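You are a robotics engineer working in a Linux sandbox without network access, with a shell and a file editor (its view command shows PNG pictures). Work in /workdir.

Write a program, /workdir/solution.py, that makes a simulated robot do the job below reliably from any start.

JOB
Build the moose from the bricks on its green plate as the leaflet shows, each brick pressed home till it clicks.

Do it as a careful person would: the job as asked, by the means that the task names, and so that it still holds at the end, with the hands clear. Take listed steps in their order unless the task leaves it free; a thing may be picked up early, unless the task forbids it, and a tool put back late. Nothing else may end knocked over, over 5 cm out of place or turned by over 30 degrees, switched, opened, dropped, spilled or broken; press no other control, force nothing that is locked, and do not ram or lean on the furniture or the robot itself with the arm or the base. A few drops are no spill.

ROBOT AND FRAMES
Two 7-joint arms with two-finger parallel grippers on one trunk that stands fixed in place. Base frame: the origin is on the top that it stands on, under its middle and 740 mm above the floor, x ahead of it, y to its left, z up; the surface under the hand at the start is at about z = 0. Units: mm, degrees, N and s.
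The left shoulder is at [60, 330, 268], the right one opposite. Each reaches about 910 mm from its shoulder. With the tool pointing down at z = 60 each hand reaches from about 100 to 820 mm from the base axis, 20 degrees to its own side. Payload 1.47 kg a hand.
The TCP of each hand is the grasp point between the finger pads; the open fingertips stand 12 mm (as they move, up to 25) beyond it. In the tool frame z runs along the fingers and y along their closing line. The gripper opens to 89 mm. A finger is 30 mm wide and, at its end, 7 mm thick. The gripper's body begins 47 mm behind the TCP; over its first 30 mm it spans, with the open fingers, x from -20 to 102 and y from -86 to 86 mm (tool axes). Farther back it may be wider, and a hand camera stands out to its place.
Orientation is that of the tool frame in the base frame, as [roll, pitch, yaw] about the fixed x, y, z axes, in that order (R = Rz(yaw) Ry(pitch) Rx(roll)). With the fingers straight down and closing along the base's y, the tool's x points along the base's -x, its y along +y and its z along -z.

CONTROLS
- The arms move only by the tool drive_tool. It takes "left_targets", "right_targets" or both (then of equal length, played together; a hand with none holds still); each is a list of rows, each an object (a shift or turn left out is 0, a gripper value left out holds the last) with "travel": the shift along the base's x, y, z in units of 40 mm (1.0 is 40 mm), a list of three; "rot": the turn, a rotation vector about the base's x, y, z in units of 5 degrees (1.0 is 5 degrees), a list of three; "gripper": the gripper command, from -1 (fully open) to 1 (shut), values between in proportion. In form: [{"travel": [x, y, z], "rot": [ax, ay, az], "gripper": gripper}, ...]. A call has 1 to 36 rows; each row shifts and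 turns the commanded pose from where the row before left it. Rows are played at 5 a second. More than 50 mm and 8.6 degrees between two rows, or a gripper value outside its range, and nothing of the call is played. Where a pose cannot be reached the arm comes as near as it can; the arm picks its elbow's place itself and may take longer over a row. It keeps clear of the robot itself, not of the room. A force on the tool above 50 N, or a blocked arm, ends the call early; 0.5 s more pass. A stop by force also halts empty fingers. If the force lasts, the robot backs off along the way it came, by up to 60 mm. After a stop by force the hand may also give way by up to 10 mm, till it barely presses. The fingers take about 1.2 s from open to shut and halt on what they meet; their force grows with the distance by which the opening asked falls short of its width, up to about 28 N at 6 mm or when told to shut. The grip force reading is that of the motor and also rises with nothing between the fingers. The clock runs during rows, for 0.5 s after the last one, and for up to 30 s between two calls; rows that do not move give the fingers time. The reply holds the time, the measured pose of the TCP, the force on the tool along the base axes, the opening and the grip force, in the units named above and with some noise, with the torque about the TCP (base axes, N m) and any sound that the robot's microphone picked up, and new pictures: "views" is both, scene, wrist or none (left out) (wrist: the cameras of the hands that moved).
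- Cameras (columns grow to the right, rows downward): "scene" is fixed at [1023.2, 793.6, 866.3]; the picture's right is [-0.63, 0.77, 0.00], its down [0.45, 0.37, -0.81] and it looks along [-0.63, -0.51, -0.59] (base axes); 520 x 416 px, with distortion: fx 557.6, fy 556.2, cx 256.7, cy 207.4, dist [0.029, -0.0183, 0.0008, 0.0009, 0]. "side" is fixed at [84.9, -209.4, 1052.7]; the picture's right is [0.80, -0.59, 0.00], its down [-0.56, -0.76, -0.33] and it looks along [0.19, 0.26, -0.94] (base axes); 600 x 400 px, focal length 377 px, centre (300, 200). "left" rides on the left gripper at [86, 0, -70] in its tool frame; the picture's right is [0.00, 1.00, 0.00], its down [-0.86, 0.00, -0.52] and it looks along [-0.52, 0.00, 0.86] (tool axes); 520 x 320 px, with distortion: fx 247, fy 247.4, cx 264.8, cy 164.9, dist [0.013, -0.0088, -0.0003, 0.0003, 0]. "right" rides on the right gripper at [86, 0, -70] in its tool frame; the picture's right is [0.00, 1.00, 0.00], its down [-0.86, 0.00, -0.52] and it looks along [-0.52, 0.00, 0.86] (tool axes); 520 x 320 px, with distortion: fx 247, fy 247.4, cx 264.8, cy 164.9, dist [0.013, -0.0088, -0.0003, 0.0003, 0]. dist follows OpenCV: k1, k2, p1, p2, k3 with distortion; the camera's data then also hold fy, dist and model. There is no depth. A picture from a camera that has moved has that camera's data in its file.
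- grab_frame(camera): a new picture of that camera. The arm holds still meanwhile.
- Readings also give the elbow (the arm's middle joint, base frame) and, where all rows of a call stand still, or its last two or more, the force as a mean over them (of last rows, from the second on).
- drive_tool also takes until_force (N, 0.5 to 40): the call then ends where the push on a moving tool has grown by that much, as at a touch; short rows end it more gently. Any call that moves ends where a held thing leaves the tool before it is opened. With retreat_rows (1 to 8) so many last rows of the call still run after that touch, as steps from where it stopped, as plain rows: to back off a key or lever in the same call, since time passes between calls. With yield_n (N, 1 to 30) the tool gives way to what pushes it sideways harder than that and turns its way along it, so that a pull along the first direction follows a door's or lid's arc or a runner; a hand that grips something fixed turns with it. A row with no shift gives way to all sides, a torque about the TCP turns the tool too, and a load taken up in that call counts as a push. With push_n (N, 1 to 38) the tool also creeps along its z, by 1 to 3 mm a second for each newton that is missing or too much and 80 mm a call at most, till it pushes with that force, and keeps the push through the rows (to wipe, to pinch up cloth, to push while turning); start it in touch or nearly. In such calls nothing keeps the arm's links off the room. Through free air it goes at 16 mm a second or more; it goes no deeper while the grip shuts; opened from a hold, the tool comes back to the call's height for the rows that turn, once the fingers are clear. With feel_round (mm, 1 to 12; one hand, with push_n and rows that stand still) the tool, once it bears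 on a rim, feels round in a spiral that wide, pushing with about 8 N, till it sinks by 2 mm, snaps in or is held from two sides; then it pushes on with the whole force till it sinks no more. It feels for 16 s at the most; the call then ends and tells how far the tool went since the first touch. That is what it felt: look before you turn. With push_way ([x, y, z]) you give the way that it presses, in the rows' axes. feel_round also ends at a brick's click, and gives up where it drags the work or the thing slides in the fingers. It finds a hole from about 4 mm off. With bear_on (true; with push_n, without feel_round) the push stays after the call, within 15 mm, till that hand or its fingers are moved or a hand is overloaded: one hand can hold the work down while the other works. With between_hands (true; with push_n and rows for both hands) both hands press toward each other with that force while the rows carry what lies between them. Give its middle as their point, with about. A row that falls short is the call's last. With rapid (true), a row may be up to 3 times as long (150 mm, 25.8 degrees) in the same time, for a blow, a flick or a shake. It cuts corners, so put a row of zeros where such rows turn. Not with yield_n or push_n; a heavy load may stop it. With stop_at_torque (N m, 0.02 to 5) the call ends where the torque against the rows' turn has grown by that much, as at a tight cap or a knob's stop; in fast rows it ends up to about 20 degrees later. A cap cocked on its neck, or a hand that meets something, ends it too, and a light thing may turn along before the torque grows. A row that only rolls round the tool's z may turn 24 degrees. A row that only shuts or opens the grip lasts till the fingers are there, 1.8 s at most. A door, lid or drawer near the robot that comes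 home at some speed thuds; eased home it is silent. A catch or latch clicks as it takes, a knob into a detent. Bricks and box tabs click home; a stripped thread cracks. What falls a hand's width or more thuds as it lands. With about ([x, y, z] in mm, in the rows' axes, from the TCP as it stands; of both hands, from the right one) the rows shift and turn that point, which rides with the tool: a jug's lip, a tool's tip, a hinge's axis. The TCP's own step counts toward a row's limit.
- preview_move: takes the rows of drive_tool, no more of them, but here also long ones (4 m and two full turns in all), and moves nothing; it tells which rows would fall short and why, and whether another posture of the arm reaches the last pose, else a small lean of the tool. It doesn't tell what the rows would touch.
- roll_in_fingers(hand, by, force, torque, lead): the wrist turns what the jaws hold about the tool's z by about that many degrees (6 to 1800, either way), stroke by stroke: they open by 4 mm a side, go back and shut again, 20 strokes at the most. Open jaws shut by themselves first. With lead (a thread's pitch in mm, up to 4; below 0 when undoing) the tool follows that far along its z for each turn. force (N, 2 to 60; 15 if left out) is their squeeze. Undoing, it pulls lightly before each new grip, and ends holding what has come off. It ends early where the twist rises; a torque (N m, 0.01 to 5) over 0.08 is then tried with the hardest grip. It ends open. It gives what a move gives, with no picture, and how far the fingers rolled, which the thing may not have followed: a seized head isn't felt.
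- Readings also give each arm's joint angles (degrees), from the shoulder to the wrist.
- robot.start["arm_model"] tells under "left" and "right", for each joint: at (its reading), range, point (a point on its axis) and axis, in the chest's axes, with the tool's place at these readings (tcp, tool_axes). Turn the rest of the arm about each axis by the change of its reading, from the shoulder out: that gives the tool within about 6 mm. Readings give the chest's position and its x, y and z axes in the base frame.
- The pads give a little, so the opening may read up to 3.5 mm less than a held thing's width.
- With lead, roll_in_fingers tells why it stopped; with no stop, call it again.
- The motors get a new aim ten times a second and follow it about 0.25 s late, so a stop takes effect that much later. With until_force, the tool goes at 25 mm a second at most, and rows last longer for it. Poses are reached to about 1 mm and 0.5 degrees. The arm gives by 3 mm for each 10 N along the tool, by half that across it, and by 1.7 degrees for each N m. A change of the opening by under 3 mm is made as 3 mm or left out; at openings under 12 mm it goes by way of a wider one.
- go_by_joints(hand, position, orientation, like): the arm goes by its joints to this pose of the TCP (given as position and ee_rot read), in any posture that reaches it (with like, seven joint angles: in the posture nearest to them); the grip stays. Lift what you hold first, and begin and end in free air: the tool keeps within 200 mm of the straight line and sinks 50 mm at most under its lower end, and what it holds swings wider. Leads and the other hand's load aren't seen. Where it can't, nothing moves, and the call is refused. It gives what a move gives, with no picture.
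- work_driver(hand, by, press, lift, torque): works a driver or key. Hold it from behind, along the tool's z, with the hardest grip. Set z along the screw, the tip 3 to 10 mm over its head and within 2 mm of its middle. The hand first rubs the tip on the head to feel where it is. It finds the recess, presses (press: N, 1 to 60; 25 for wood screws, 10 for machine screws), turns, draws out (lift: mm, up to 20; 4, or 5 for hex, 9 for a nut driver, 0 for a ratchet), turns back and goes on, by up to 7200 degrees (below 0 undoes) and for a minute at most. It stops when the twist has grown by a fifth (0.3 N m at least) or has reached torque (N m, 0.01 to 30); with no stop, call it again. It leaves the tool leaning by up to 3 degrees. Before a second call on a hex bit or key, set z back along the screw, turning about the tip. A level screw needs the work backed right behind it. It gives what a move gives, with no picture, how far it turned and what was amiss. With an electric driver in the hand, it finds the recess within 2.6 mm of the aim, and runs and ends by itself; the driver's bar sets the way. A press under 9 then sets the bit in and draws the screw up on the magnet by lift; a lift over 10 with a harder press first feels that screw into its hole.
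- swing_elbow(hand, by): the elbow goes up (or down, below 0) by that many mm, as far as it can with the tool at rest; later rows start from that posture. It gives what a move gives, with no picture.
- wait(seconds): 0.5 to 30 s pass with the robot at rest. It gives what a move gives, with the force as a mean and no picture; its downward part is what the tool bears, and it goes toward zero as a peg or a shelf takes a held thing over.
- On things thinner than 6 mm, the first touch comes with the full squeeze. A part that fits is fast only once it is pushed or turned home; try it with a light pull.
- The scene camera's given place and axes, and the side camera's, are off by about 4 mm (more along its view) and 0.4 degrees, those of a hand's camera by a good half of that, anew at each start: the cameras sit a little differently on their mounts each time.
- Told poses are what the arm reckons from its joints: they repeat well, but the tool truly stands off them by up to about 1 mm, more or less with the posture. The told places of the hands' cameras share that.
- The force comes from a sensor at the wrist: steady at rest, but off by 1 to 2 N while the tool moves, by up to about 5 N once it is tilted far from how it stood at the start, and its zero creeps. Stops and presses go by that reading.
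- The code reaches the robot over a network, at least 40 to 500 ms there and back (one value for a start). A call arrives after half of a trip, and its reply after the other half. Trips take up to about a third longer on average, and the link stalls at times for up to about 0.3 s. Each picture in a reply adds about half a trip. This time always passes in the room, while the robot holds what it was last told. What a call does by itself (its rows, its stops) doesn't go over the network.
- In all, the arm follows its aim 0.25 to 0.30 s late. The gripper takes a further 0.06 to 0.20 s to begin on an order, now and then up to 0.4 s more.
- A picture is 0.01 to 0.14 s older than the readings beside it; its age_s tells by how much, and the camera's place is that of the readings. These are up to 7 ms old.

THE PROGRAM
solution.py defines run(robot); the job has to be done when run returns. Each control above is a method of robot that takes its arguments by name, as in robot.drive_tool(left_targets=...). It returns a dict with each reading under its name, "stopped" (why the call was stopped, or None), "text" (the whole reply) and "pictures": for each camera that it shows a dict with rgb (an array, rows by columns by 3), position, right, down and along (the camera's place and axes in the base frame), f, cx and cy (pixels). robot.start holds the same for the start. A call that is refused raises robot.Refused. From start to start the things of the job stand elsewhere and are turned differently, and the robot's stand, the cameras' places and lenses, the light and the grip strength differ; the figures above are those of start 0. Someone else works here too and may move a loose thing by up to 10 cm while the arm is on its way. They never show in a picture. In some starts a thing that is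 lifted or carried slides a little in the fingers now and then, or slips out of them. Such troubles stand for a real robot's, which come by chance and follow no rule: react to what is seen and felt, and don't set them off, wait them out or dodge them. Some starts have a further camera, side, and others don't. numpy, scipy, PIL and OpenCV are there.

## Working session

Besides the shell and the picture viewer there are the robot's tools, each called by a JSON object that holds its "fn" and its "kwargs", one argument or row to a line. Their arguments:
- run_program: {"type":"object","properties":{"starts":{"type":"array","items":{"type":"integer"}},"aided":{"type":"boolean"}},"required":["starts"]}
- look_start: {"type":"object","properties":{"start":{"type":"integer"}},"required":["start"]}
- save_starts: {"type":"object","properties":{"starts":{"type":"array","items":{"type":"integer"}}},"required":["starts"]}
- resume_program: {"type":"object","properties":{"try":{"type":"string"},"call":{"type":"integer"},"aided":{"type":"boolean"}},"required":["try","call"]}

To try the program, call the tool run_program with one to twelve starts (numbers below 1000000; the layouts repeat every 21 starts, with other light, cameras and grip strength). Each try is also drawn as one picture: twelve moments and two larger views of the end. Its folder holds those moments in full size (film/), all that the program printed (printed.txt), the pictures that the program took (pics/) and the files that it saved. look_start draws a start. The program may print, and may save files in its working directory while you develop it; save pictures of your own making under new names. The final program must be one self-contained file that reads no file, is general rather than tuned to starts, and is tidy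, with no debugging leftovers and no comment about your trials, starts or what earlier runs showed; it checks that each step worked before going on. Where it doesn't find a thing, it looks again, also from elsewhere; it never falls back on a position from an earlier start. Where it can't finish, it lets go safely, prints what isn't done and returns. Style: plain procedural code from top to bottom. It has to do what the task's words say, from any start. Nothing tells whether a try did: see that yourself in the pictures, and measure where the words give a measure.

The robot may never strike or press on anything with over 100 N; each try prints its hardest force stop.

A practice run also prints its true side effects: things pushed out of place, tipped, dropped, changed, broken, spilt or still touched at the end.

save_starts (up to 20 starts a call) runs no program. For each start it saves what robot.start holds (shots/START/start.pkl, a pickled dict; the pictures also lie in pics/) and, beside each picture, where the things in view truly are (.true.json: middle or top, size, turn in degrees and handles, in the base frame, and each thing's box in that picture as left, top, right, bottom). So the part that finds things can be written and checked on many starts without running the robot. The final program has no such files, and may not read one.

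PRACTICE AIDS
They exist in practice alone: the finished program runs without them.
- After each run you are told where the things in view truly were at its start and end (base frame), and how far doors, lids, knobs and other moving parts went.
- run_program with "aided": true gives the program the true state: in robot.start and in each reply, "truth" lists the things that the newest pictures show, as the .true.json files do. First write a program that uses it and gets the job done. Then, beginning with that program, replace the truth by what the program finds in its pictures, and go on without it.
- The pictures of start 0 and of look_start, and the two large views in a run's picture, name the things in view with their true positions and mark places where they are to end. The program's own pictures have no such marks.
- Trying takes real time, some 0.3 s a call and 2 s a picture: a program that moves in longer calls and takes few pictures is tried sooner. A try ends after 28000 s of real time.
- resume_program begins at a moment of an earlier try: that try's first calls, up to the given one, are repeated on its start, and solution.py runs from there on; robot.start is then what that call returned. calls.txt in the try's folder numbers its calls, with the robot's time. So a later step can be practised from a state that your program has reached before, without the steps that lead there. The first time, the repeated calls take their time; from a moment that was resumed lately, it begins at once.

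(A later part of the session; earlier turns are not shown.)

View /workdir/w/m0.png

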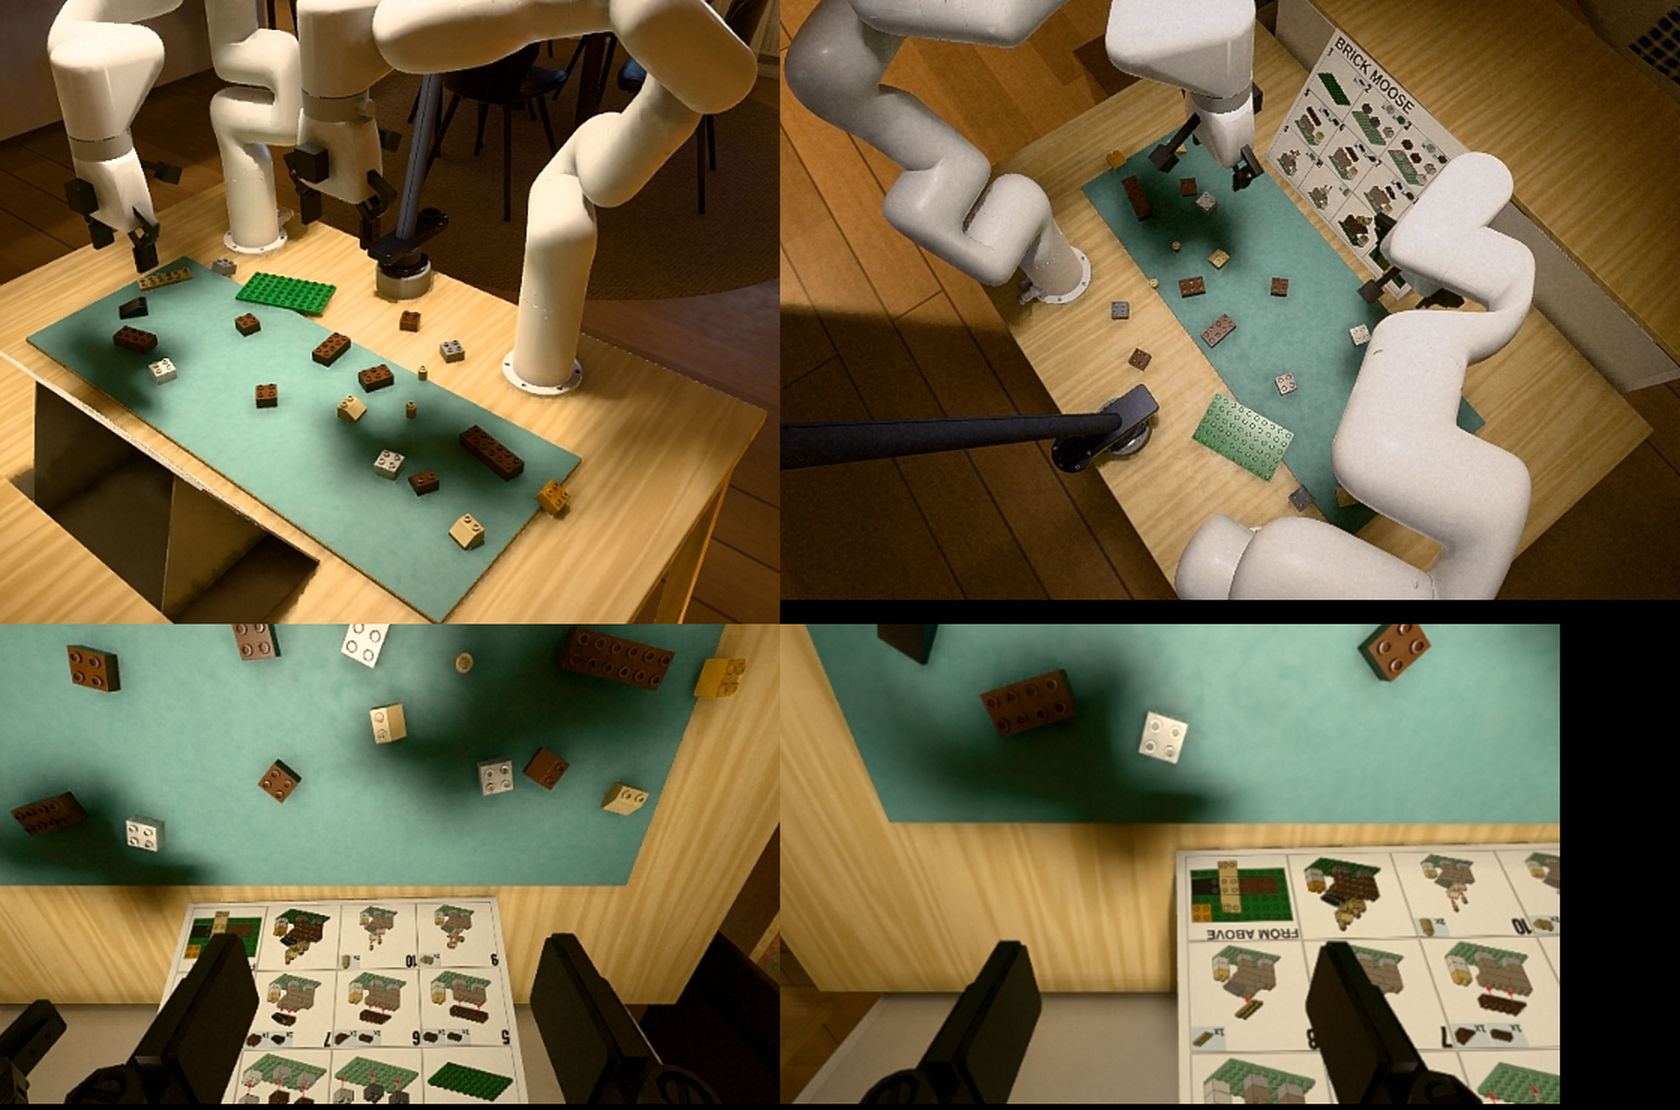

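View /workdir/w/m1.png

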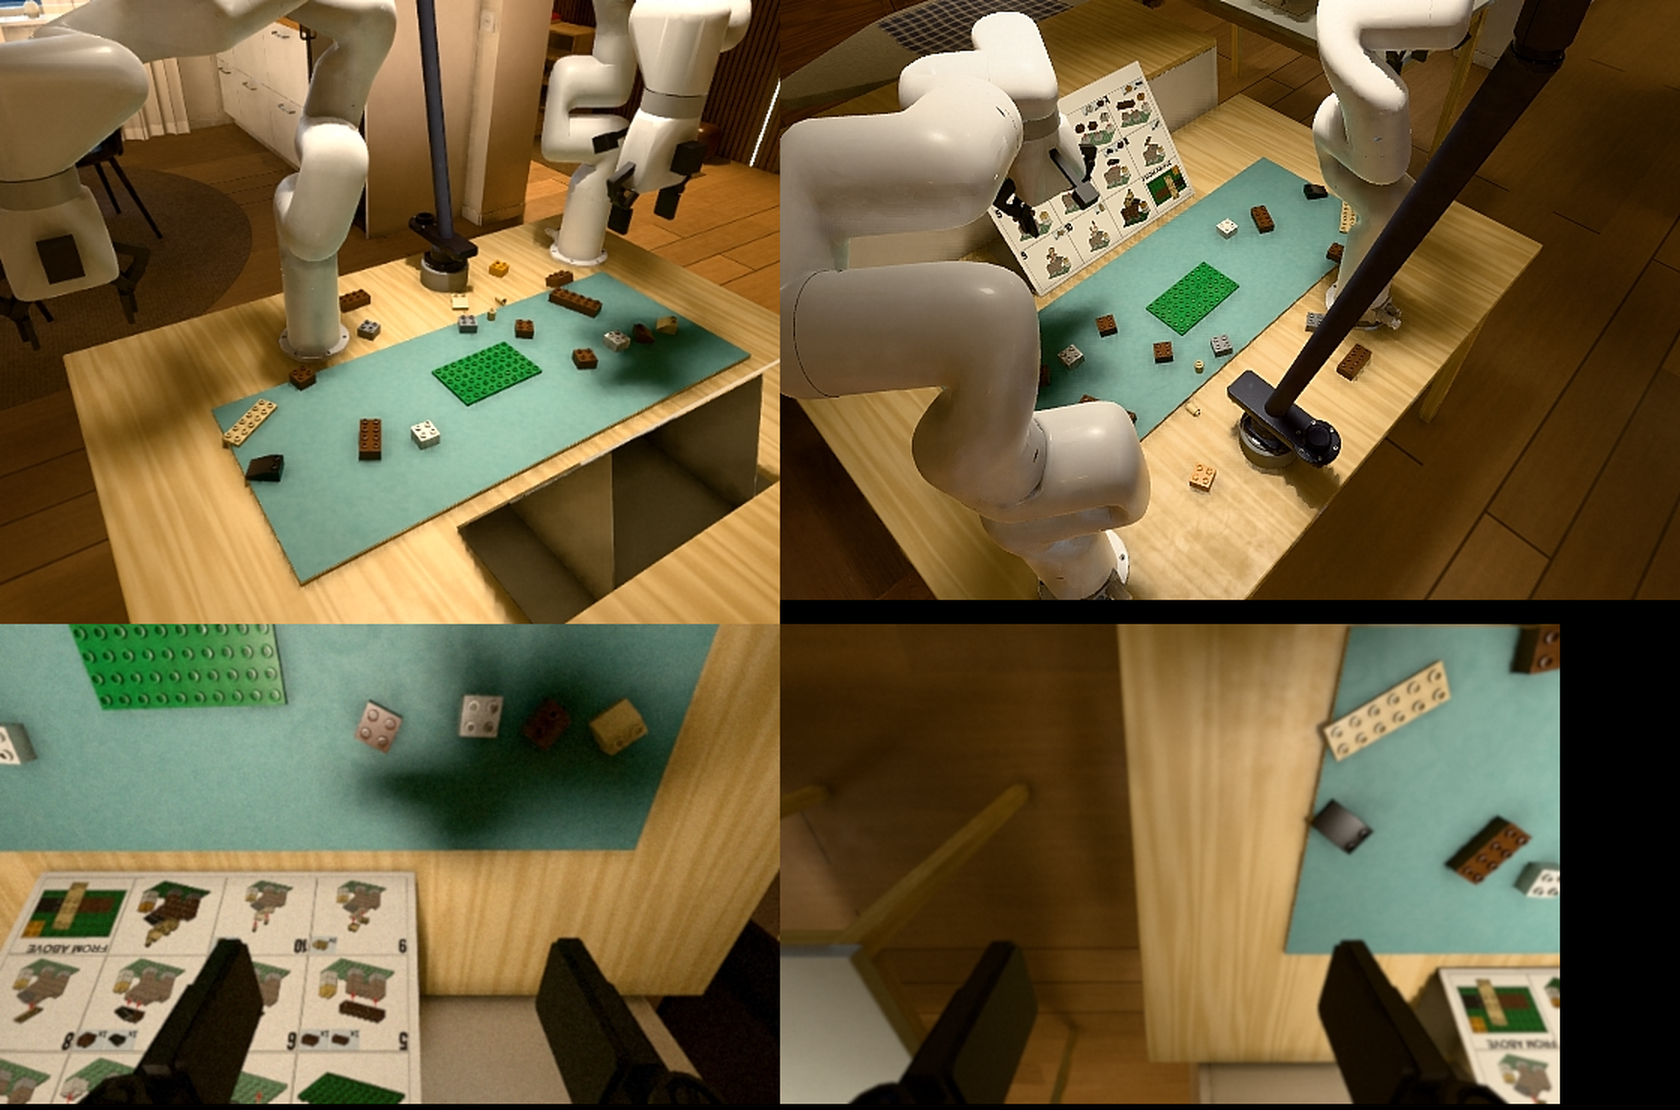

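```bash
cd /workdir; cat > w/all.py <<'E'
import json,glob,sys,pickle
import numpy as np
for s in range(21):
    th={}
    for ss in (s,s+21):
      for f in glob.glob(f'shots/{ss}/pics/*.true.json'):
        for t in json.load(open(f))['things']:
            th[(t['name'],tuple(t['centre']))]=t
    d=pickle.load(open(f'shots/{s}/start.pkl','rb'))
    print('== start',s, len(th),list(d['pictures']))
    out=[]
    for k,t in sorted(th.items()):
        n=t['name'].replace('two-by-','2x').replace(' brick','').replace('building ','')
        if t['tilt'] or 'green' in n or t['centre'][0]<100: out.append(f"{n}{[int(v) for v in t['centre']]} y{t['yaw']:.0f} t{t['tilt']}")
    print('   ','; '.join(out))
E
python3 w/all.py; cat shots/*/pics/*.true.json | grep -o '"name": "[^"]*"' | sort | uniq -c
python3 - <<'E'
from PIL import Image
import numpy as np
for k,ss in enumerate([range(2,8),range(8,14),range(14,20)]):
    W=Image.new('RGB',(1560,832))
    for i,s in enumerate(ss):
        W.paste(Image.open(f'/workdir/shots/{s}/pics/000_scene.png'),(520*(i%3),416*(i//3)))
    W.save(f'/workdir/w/sc{k}.png')
E
```

```text
== start 0 16 ['scene', 'right', 'left', 'side']
    brown 2xtwo[93, 89, 12] y-154 t0; green base plate[164, -139, 12] y114 t5; grey 2xtwo[182, -285, 16] y92 t20; yellow 2xtwo[292, 483, 18] y90 t29
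== start 1 16 ['scene', 'right', 'left', 'side']
    brown 2xfour[-14, -211, 12] y-87 t0; brown 2xthree[136, 197, 17] y93 t21; green base plate[298, -123, 14] y91 t0; grey 2xtwo[90, -233, 12] y123 t0; yellow 2xtwo[32, 121, 12] y-68 t0
== start 2 16 ['scene', 'right', 'left', 'side']
    brown 2xthree[313, 425, 18] y72 t13; green base plate[302, 25, 14] y93 t0; grey 2xtwo[78, 169, 12] y41 t0
== start 3 16 ['scene', 'right', 'left', 'side']
    brown 2xtwo[187, 202, 17] y-122 t17; green base plate[348, 127, 14] y91 t0; grey 2xtwo[187, 520, 17] y-178 t21
== start 4 16 ['scene', 'right', 'left', 'side']
    green base plate[318, 68, 14] y169 t0; grey 2xtwo[92, 63, 12] y-124 t0
== start 5 16 ['scene', 'right', 'left', 'side']
    brown 2xsix[15, 220, 12] y135 t0; green base plate[310, -84, 14] y-178 t0; grey 2xtwo[186, -357, 17] y-101 t23
== start 6 16 ['scene', 'right', 'left', 'side']
    brown 2xsix[164, 147, 17] y172 t6; green base plate[347, -143, 14] y91 t0; yellow 2xtwo[183, 14, 16] y-164 t20
== start 7 16 ['scene', 'right', 'left', 'side']
    brown 2xsix[180, 396, 18] y-55 t9; brown 2xtwo[50, -113, 12] y3 t0; green base plate[348, 27, 14] y91 t0; yellow 2xtwo[76, 106, 12] y126 t0
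== start 8 16 ['scene', 'right', 'left', 'side']
    brown 2xthree[50, 177, 12] y-9 t0; brown 2xtwo[42, 241, 12] y55 t0; green base plate[348, -23, 14] y91 t0
== start 9 16 ['scene', 'right', 'left', 'side']
    brown 2xsix[272, 376, 18] y-30 t10; green base plate[348, -73, 14] y91 t0; grey 2xtwo[32, -221, 12] y118 t0
== start 10 16 ['scene', 'right', 'left', 'side']
    beige 2xsix plate[3, -133, 5] y-85 t0; brown 2xfour[133, -96, 16] y91 t18; brown 2xsix[84, 132, 12] y-113 t0; brown 2xtwo[-11, 235, 12] y133 t0; green base plate[298, -23, 14] y91 t0
== start 11 16 ['scene', 'right', 'left', 'side']
    brown 2xsix[86, 33, 12] y-89 t0; brown 2xthree[245, 420, 18] y150 t16; green base plate[270, 21, 14] y-69 t0; grey 2xtwo[61, 223, 12] y28 t0; grey 2xtwo[87, -153, 12] y61 t0; yellow 2xtwo[22, 91, 12] y-7 t0
== start 12 16 ['scene', 'right', 'left', 'side']
    brown 2xtwo[189, 394, 17] y-18 t19; brown 2xtwo sloped[426, 418, 19] y-148 t20; green base plate[348, -23, 14] y91 t0; grey 2xtwo[186, -273, 17] y-142 t15
== start 13 16 ['scene', 'right', 'left', 'side']
    beige 2xsix plate[193, -73, 13] y156 t9; brown 2xfour[76, -152, 12] y24 t0; brown 2xsix[26, 209, 12] y6 t0; green base plate[348, -73, 14] y91 t0
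== start 14 16 ['scene', 'right', 'left', 'side']
    brown 2xfour[188, -227, 19] y21 t12; brown 2xsix[287, 473, 19] y128 t9; brown 2xtwo[77, -42, 12] y38 t0; brown 2xtwo[193, 424, 19] y-139 t21; green base plate[348, 27, 14] y91 t0
== start 15 16 ['scene', 'right', 'left', 'side']
    brown 2xthree[26, 171, 12] y20 t0; brown 2xtwo[58, 82, 12] y133 t0; brown 2xtwo[69, -68, 12] y-25 t0; green base plate[196, -115, 14] y-173 t6
== start 16 16 ['scene', 'right', 'left', 'side']
    beige 2xsix plate[22, -453, 5] y-65 t0; brown 2xsix[7, 148, 12] y38 t0; brown 2xtwo[93, -246, 12] y-121 t0; green base plate[298, -223, 14] y91 t0; grey 2xtwo[71, -115, 12] y-126 t0; yellow 2xtwo[129, 103, 16] y-109 t17
== start 17 16 ['scene', 'right', 'left', 'side']
    brown 2xfour[77, 95, 12] y62 t0; brown 2xsix[85, 450, 12] y163 t0; brown 2xtwo[186, -115, 17] y37 t16; brown 2xtwo[186, 387, 17] y-119 t16; green base plate[348, 127, 14] y91 t0
== start 18 16 ['scene', 'right', 'left', 'side']
    brown 2xfour[183, -5, 18] y-166 t10; brown 2xsix[80, 72, 12] y98 t0; green base plate[325, -49, 14] y110 t0; grey 2xtwo[60, -181, 12] y127 t0
== start 19 16 ['scene', 'right', 'left', 'side']
    brown 2xthree[66, 131, 12] y163 t0; green base plate[321, -92, 14] y-135 t0
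== start 20 16 ['scene', 'right', 'left', 'side']
    beige 2xsix plate[98, -87, 5] y70 t0; brown 2xtwo[340, 452, 17] y-40 t16; brown 2xtwo sloped[418, 447, 17] y-1 t26; green base plate[299, 37, 14] y-176 t0; yellow 2xtwo[194, 212, 19] y-122 t21
    160 "name": "beige two-by-six building plate"
    160 "name": "black two-by-three sloped brick"
    320 "name": "brown two-by-four brick"
    160 "name": "brown two-by-six brick"
    160 "name": "brown two-by-three brick"
    480 "name": "brown two-by-two brick"
    160 "name": "brown two-by-two sloped brick"
    160 "name": "green base plate"
    320 "name": "grey two-by-two brick"
    320 "name": "white two-by-two brick"
    160 "name": "yellow two-by-two brick"
```

View /workdir/w/sc0.png

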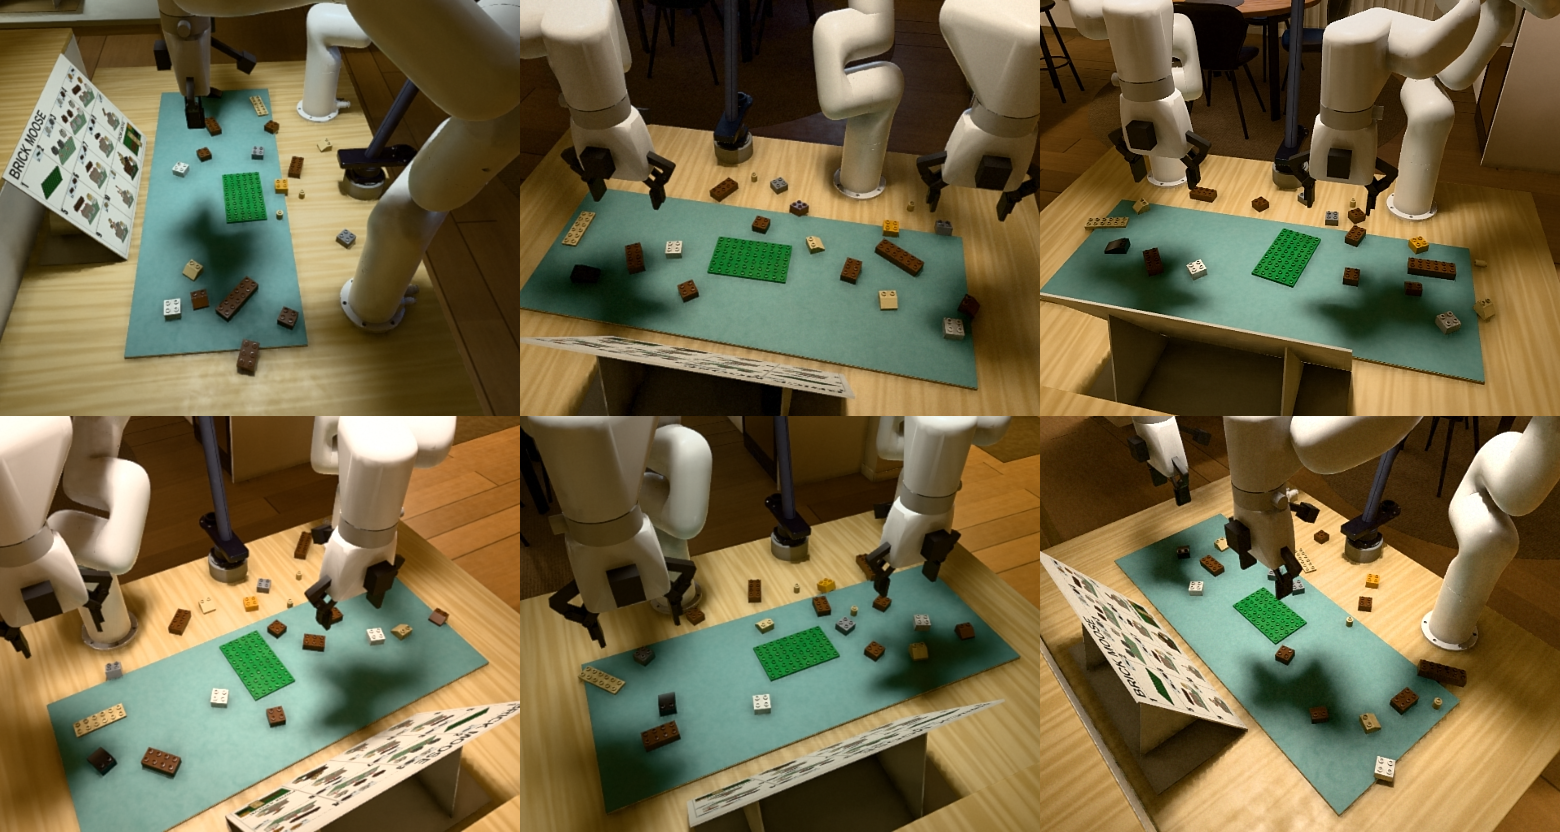

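View /workdir/w/sc1.png

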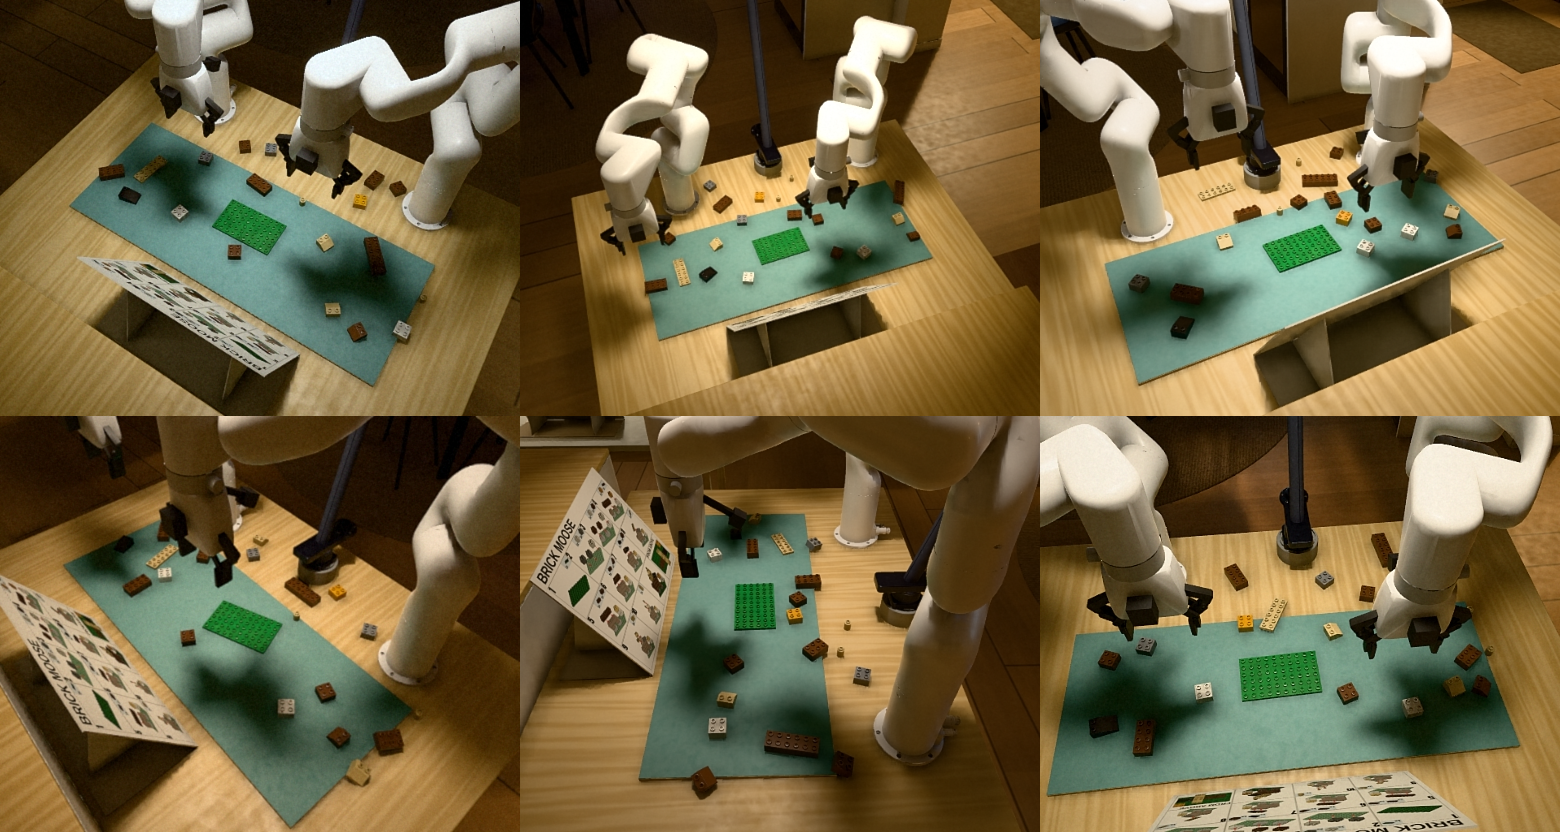

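View /workdir/w/sc2.png

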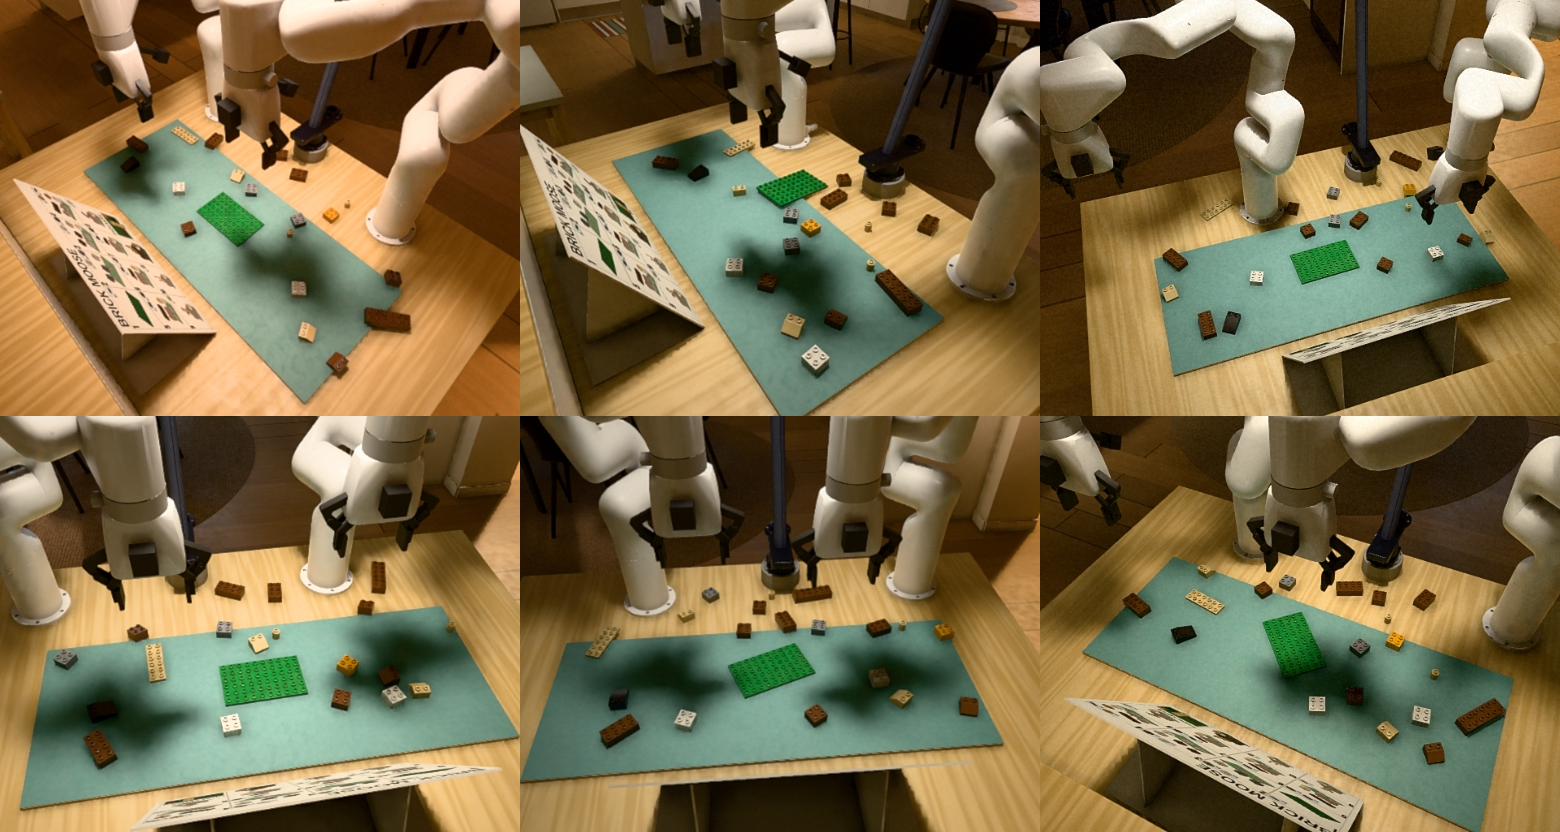

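```bash
cd /workdir; cat > w/base.py <<'E'
import numpy as np, pickle
from scipy.spatial.transform import Rotation as Rot
def Rof(r,h): return Rot.from_euler('xyz',r[h+'_ee_rot'],degrees=True).as_matrix()
def down(yaw=0,pitch=0):
    return Rot.from_euler('z',yaw,degrees=True).as_matrix()@Rot.from_euler('y',-pitch,degrees=True).as_matrix()@np.diag([-1.,1,-1])
class S: pass
def rows(p0,R0,p1,R1,step=45,astep=8,grip=None):
    d=np.array(p1,float)-p0; rv=Rot.from_matrix(R1@R0.T).as_rotvec(degrees=True)
    n=max(1,int(np.ceil(np.linalg.norm(d)/step)),int(np.ceil(np.linalg.norm(rv)/astep)))
    out=[{'travel':list(d/n/40),'rot':list(rv/n/5)} for _ in range(n)]
    if grip is not None: out[0]['gripper']=grip
    return out
def move(robot,h,p,R,grip=None,step=45,**kw):
    r=S.last
    rs=rows(np.array(r[h+'_position']),Rof(r,h),p,R,grip=grip,step=step)
    while rs:
        S.last=robot.drive_tool(**{h+'_targets':rs[:36]},**kw); rs=rs[36:]
    r=S.last
    print(h,'to',np.round(p,1),'->',r[h+'_position'],r[h+'_ee_rot'],r['stopped'],r['clock'])
    return r
E
cat w/base.py > solution.py; cat >> solution.py <<'E'
def run(robot):
    S.last=robot.start
    move(robot,'right',[350,-400,300],down())
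    print(S.last['text'])
    pics=[]
    lean=np.radians(25)
    up=np.array([np.sin(lean),0,np.cos(lean)]); n=np.array([-np.cos(lean),0,np.sin(lean)])
    R=down(0,33.8)
    cam=R@np.array([86,0,-70])
    def shot(y,s,d):
        c=np.array([568,y,0])+up*s+n*d
        move(robot,'left',c-cam,R)
        r=robot.grab_frame(camera='left'); pics.append(r['pictures']['left'])
    shot(96,170,300)
    print(S.last['text'])
    shot(96,200,220)
    pickle.dump(pics,open('leaf.pkl','wb'))
E
```

```text
(no output)
```

{"fn": "run_program", "kwargs": {
  "starts": [0],
  "aided": true
}}

```text
start 0: the program ran to its end; ended at 7 s after 5 calls; force stops 0; side effects: none; picture: runs/003_start0/film.png
truly, at the start (base frame, mm): green base plate middle [164.0, -139.0, 12.0], turned 114.0 degrees; grey two-by-two brick middle [115.0, 194.0, 12.0], turned -123.0 degrees; grey two-by-two brick middle [182.0, -285.0, 16.0], turned 92.0 degrees; white two-by-two brick middle [454.0, -123.0, 21.0], turned -107.0 degrees; brown two-by-two brick middle [392.0, 45.0, 21.0], turned -43.0 degrees; brown two-by-two brick middle [284.0, -112.0, 21.0], turned 165.0 degrees; white two-by-two brick middle [386.0, 280.0, 21.0], turned -167.0 degrees; brown two-by-six brick middle [277.0, 375.0, 21.0], turned 78.0 degrees; yellow two-by-two brick middle [292.0, 483.0, 18.0], turned 90.0 degrees; brown two-by-three brick middle [255.0, 147.0, 21.0], turned -25.0 degrees; brown two-by-four brick middle [244.0, 44.0, 21.0], turned 6.0 degrees; brown two-by-two sloped brick middle [378.0, 333.0, 21.0], turned -118.0 degrees; brown two-by-four brick middle [430.0, -225.0, 21.0], turned -75.0 degrees; brown two-by-two brick middle [93.0, 89.0, 12.0], turned -154.0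 degrees; black two-by-three sloped brick middle [376.0, -303.0, 21.0], turned -34.0 degrees; beige two-by-six building plate middle [277.0, -341.0, 14.0], turned -25.0 degrees
truly, at the end (base frame, mm): green base plate middle [164.0, -139.0, 12.0], turned 114.0 degrees; grey two-by-two brick middle [115.0, 194.0, 12.0], turned -123.0 degrees; grey two-by-two brick middle [182.0, -285.0, 16.0], turned 92.0 degrees; white two-by-two brick middle [454.0, -123.0, 21.0], turned -107.0 degrees; brown two-by-two brick middle [392.0, 45.0, 21.0], turned -43.0 degrees; brown two-by-two brick middle [284.0, -112.0, 21.0], turned 165.0 degrees; white two-by-two brick middle [386.0, 280.0, 21.0], turned -167.0 degrees; brown two-by-six brick middle [277.0, 375.0, 21.0], turned 78.0 degrees; yellow two-by-two brick middle [292.0, 483.0, 18.0], turned 90.0 degrees; brown two-by-three brick middle [255.0, 147.0, 21.0], turned -25.0 degrees; brown two-by-four brick middle [244.0, 44.0, 21.0], turned 6.0 degrees; brown two-by-two sloped brick middle [378.0, 333.0, 21.0], turned -118.0 degrees; brown two-by-four brick middle [430.0, -225.0, 21.0], turned -75.0 degrees; brown two-by-two brick middle [93.0, 89.0, 12.0], turned -154.0 degrees; black two-by-three sloped brick middle [376.0, -303.0, 21.0], turned -34.0 degrees; beige two-by-six building plate middle [277.0, -341.0, 14.0], turned -25.0 degrees
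right to [ 350 -400  300] -> [350.5, -399.5, 301.0] [-180.0, 0.0, 180.0] None 3.0
clock: 3.0
left_position: [351.5, 172.2, 345.7]
left_ee_rot: [180.0, 0.1, 180.0]
left_contact_force: [0.0, 0.0, 0.1]
left_torque: [0.0, -0.01, 0.0]
left_grip_width: 88.7
left_gripper_force: 0.0
left_joint angles: [59.2, -31.5, -22.4, 124.1, -11.7, 85.5, -139.2]
left_elbow: [20.0, 436.1, 542.9]
right_position: [350.5, -399.5, 301.0]
right_ee_rot: [-180.0, 0.0, 180.0]
right_contact_force: [0.2, 0.1, 0.0]
right_torque: [-0.01, 0.04, 0.0]
right_grip_width: 88.7
right_gripper_force: 0.0
right_joint angles: [22.5, -40.8, -26.1, 135.9, -16.9, 82.3, -175.4]
right_elbow: [-74.9, -411.1, 521.0]
right joints allow a turn about the tool's z of: [360.0, -70.0]
chest position: [-0.2, -0.1, 267.8]
chest axes: [[1.0, 0.0, 0.0], [0.0, 1.0, 0.0], [0.0, 0.0, 1.0]]
left to [478.4  96.  270.5] -> [478.5, 95.5, 270.9] [-179.8, 33.6, -180.0] None 4.7
clock: 4.7
left_position: [478.5, 95.5, 270.9]
left_ee_rot: [-179.8, 33.6, -180.0]
left_contact_force: [0.2, 0.2, 0.6]
left_torque: [-0.04, 0.06, -0.04]
left_grip_width: 88.7
left_gripper_force: 0.2
left_joint angles: [51.6, -17.1, -16.1, 136.8, -40.0, 37.5, -117.4]
left_elbow: [48.0, 369.1, 562.9]
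right_position: [350.4, -399.6, 300.9]
right_ee_rot: [-180.0, 0.0, 180.0]
right_contact_force: [0.2, 0.1, 0.0]
right_torque: [-0.01, 0.03, 0.0]
right_grip_width: 88.7
right_gripper_force: 0.0
right_joint angles: [22.5, -40.9, -26.1, 135.9, -16.9, 82.3, -175.4]
right_elbow: [-74.9, -411.1, 521.0]
left joints allow a turn about the tool's z of: [60.0, -360.0]
chest position: [-0.2, -0.1, 267.8]
chest axes: [[1.0, 0.0, 0.0], [0.0, 1.0, 0.0], [0.0, 0.0, 1.0]]
left to [563.5  96.  263.9] -> [563.0, 96.2, 263.7] [179.9, 34.1, 179.9] None 6.7
```

```bash
cd /workdir; ls -R runs/003_start0 | head -40; cat runs/003_start0/calls.txt; python3 - <<'E'
import pickle,cv2,numpy as np
P=pickle.load(open('/workdir/runs/003_start0/leaf.pkl','rb'))
ims=[cv2.resize(p['rgb'][::-1,::-1,::-1],None,fx=3,fy=3,interpolation=cv2.INTER_CUBIC) for p in P]
cv2.imwrite('/workdir/w/a.png',np.vstack(ims))
E
```

```text
runs/003_start0:
calls.txt
film
film.png
leaf.pkl
pics
printed.txt
solution.py

runs/003_start0/film:
00_0s.png
01_0s.png
02_0s.png
03_7s.png
04_7s.png
05_7s.png
06_7s.png
07_7s.png
08_7s.png
09_7s.png
10_7s.png
11_7s.png

runs/003_start0/pics:
000_left.json
000_left.png
000_right.json
000_right.png
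000_scene.json
000_scene.png
000_side.json
000_side.png
003_left.json
003_left.png
006_left.json
006_left.png
1 3.0 s drive_tool
2 4.7 s drive_tool
3 4.8 s grab_frame
4 6.7 s drive_tool
5 6.8 s grab_frame
```

View /workdir/w/a.png

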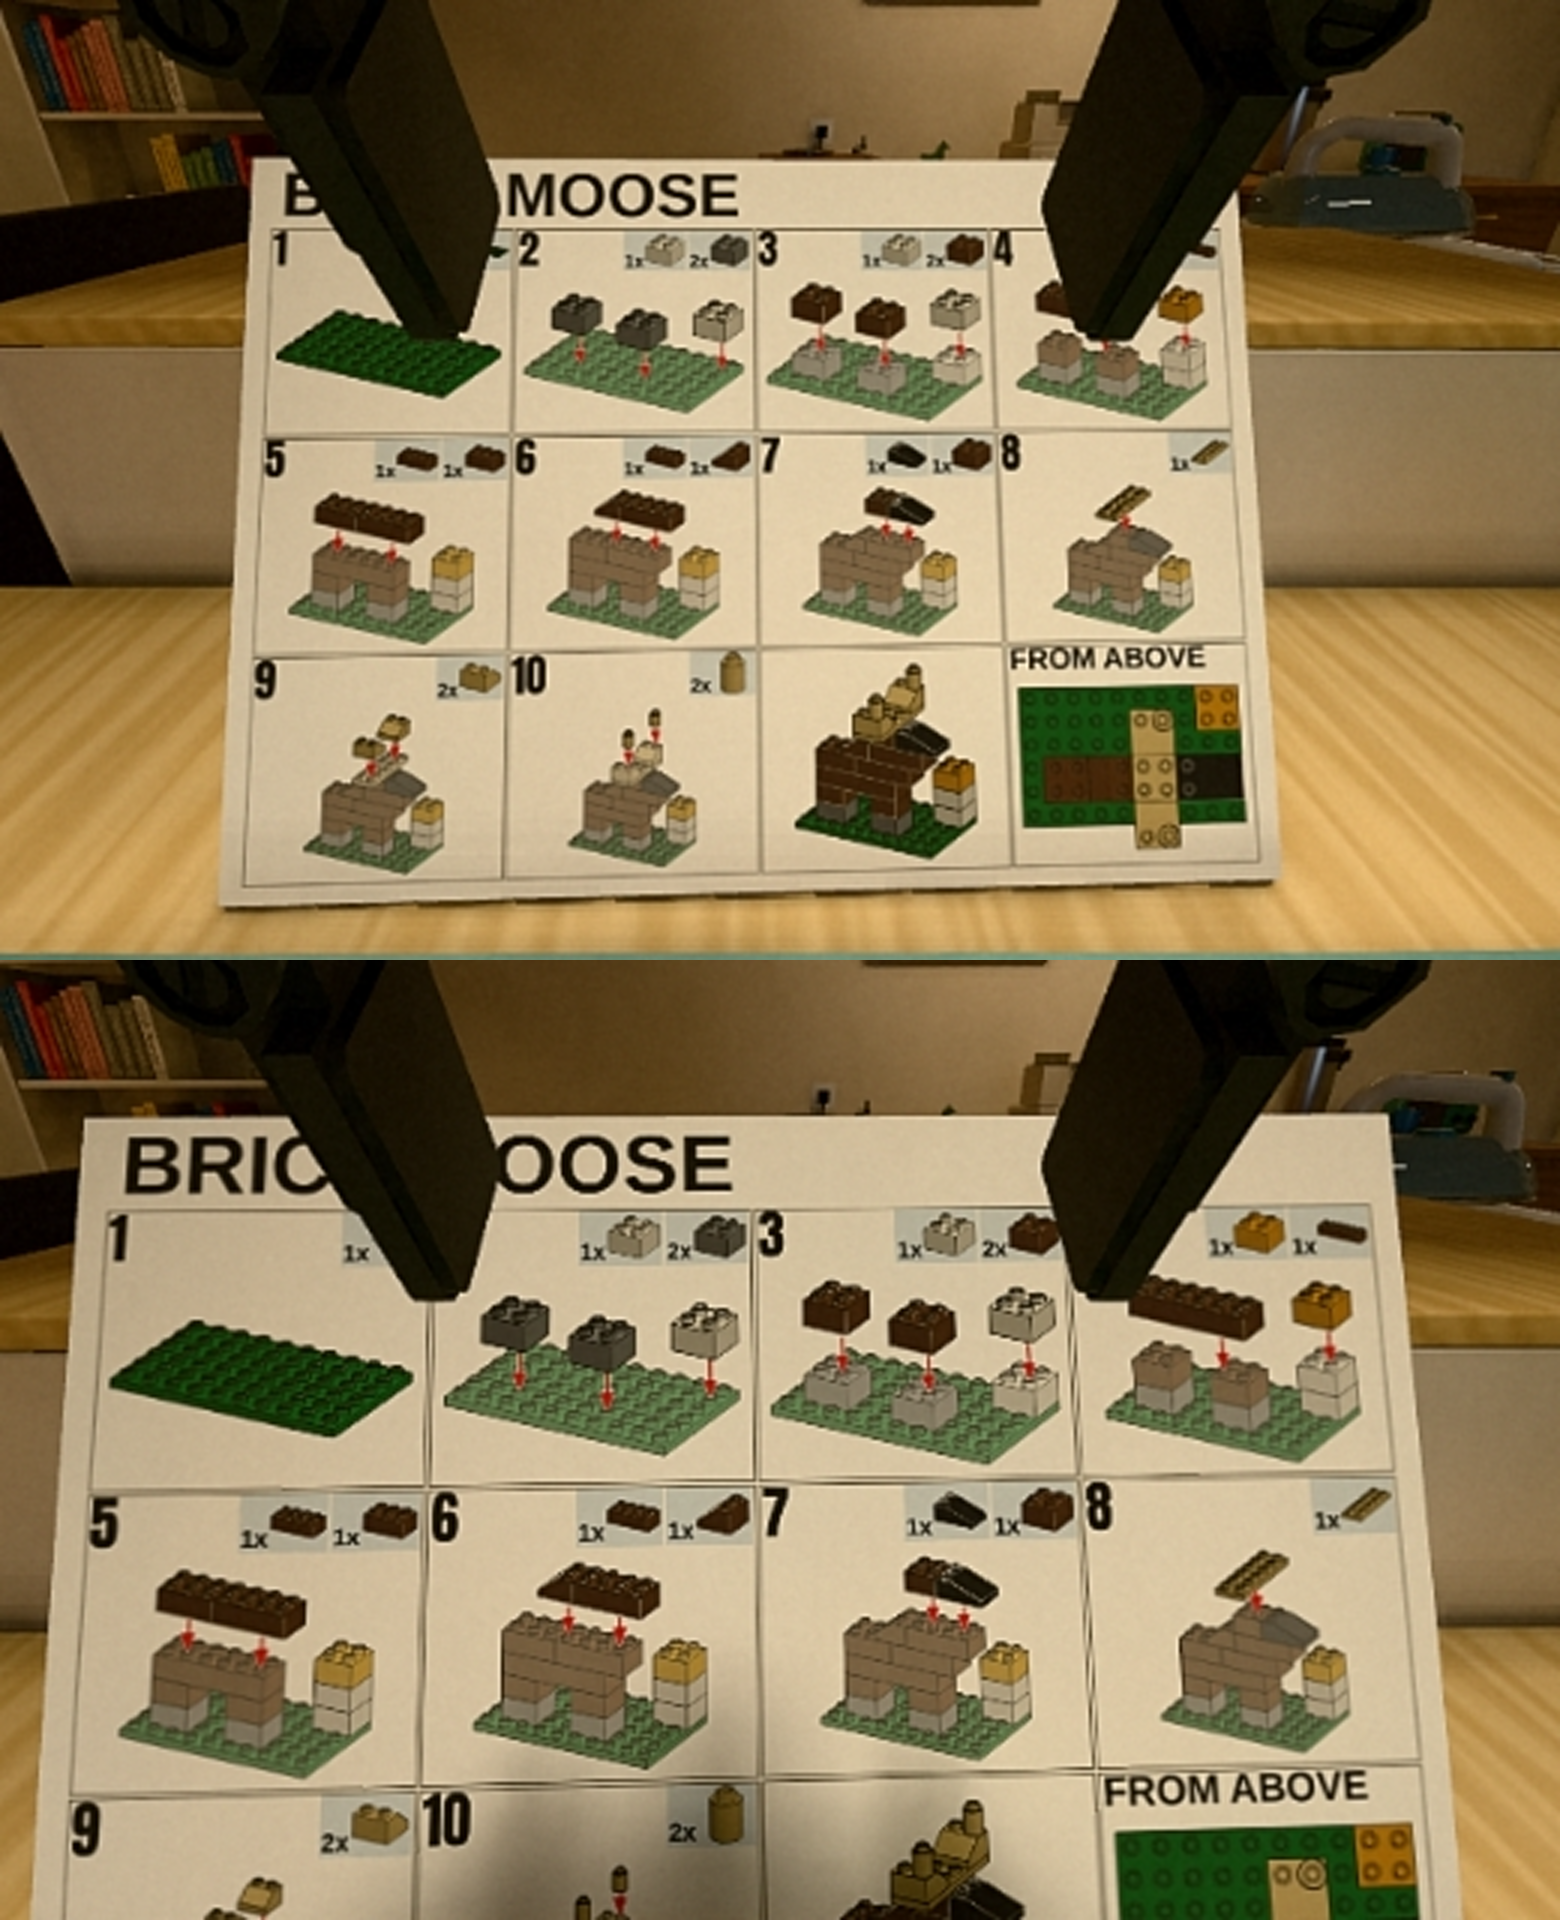

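View /workdir/runs/003_start0/film.png

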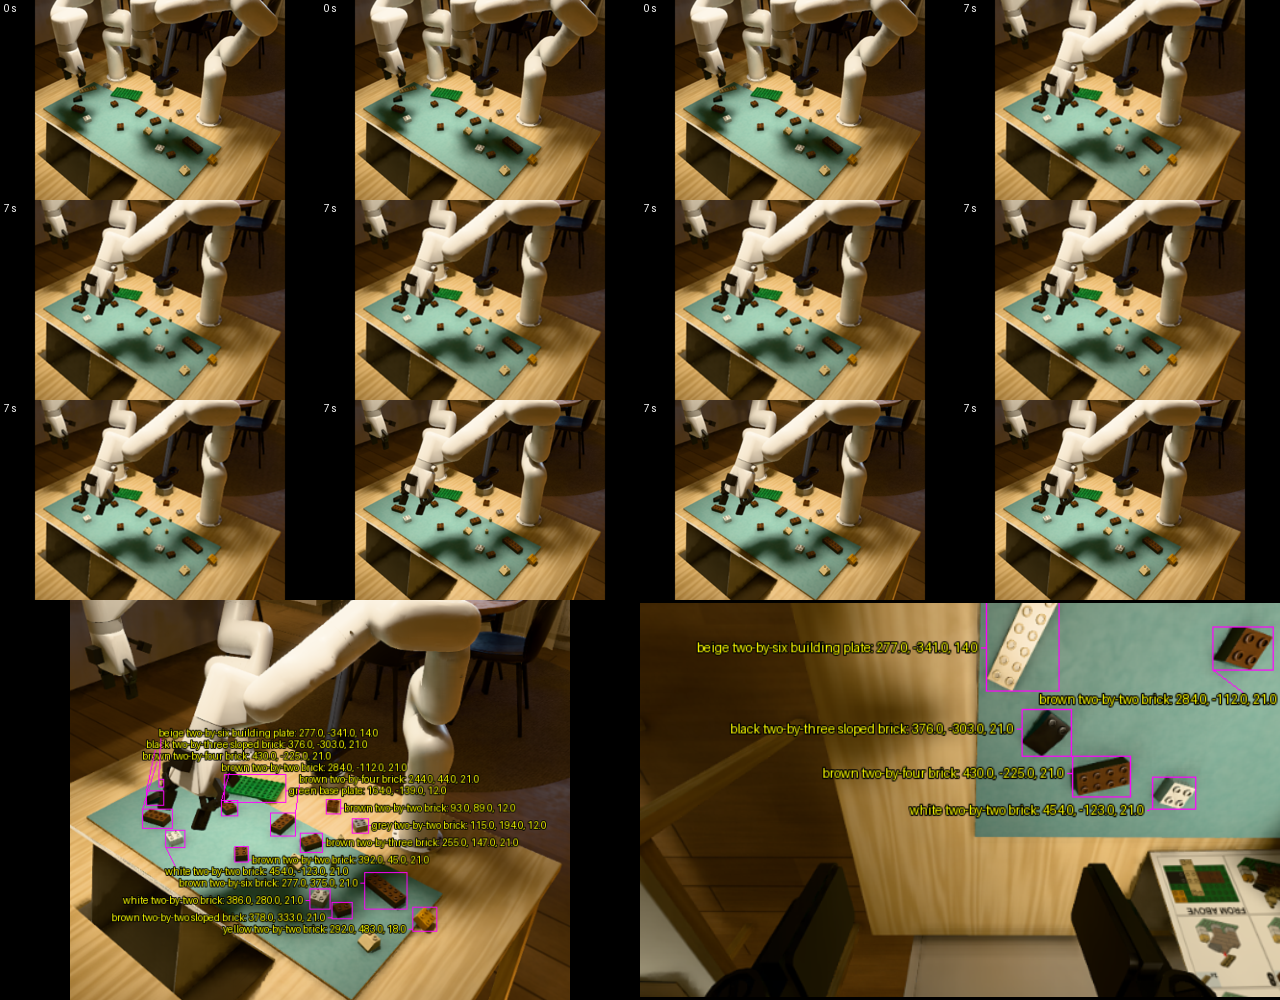

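```bash
cd /workdir; cat > w/cam.py <<'E'
import numpy as np, cv2
def Kof(p): return np.array([[p['f'],0,p['cx']],[0,p.get('fy',p['f']),p['cy']],[0,0,1.]]), np.array(p.get('dist',np.zeros(5)),float)
def Rc(p):
    R=np.array([p['right'],p['down'],p['along']],float); u,s,v=np.linalg.svd(R); return u@v
def proj(p,X):
    X=np.asarray(X,float); c=(X-p['position'])@Rc(p).T
    x,y=c[...,0]/c[...,2],c[...,1]/c[...,2]
    K,d=Kof(p); r2=x*x+y*y; g=1+d[0]*r2+d[1]*r2*r2+d[4]*r2**3
    xd=x*g+2*d[2]*x*y+d[3]*(r2+2*x*x); yd=y*g+d[2]*(r2+2*y*y)+2*d[3]*x*y
    return np.stack([K[0,0]*xd+K[0,2],K[1,1]*yd+K[1,2]],-1)
def rays(p,uv):
    K,d=Kof(p); n=cv2.undistortPoints(np.asarray(uv,float).reshape(-1,1,2),K,d).reshape(-1,2)
    return np.c_[n,np.ones(len(n))]@Rc(p)
E
python3 - <<'E'
import pickle,sys,numpy as np
sys.path.insert(0,'w'); from cam import *
P=pickle.load(open('runs/003_start0/leaf.pkl','rb'))
def uv(x,y): return [519-(x+.5)/3+.5,319-(y+.5)/3+.5]
def tri(a,b):
    A=np.zeros((3,3));B=np.zeros(3)
    for p,q in zip(P,(uv(*a),uv(b[0],b[1]-960))):
        r=rays(p,[q])[0]; r/=np.linalg.norm(r); M=np.eye(3)-np.outer(r,r); A+=M;B+=M@p['position']
    return np.linalg.solve(A,B)
print(tri((252,158),(85,1118)),tri((1236,157),(1388,1114)))
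for q in [(220,908),(1280,880)]:
    r=rays(P[0],[uv(*q)])[0]; print(P[0]['position']+r*(1-P[0]['position'][2])/r[2])
E
```

```text
[707.84671549 311.27235552 263.82970021] [ 719.35708959 -111.00205139  264.59138349]
[557.82603331 306.90373419   1.        ]
[ 569.54735781 -114.97044427    1.        ]
```

```bash
cd /workdir; cat w/base.py > solution.py; cat >> solution.py <<'E'
def run(robot):
    S.last=robot.start
    move(robot,'right',[350,-450,300],down())
    pics=[]
    o=np.array([557.8,306.9,1]); ex=np.array([569.5,-115,1])-o; ex/=np.linalg.norm(ex); up=np.array([707.8,311.3,263.8])-o; up/=np.linalg.norm(up)
    n=np.cross(ex,up)
    R=down(1.6,29.5+8)
    cam=R@np.array([86,0,-70])
    def shot(u,s,d):
        c=o+ex*u+up*s+n*d
        r=move(robot,'left',c-cam,R,views='wrist',step=30)
        pics.append(r['pictures']['left'])
    shot(60,235,200)
    for j,s in enumerate([225,135,50]):
        for u in [60,160,260,360][::(1,-1)[j%2]]:
            shot(u,s+8,135)
    pickle.dump(pics,open('leaf.pkl','wb'))
E
```

```text
(no output)
```

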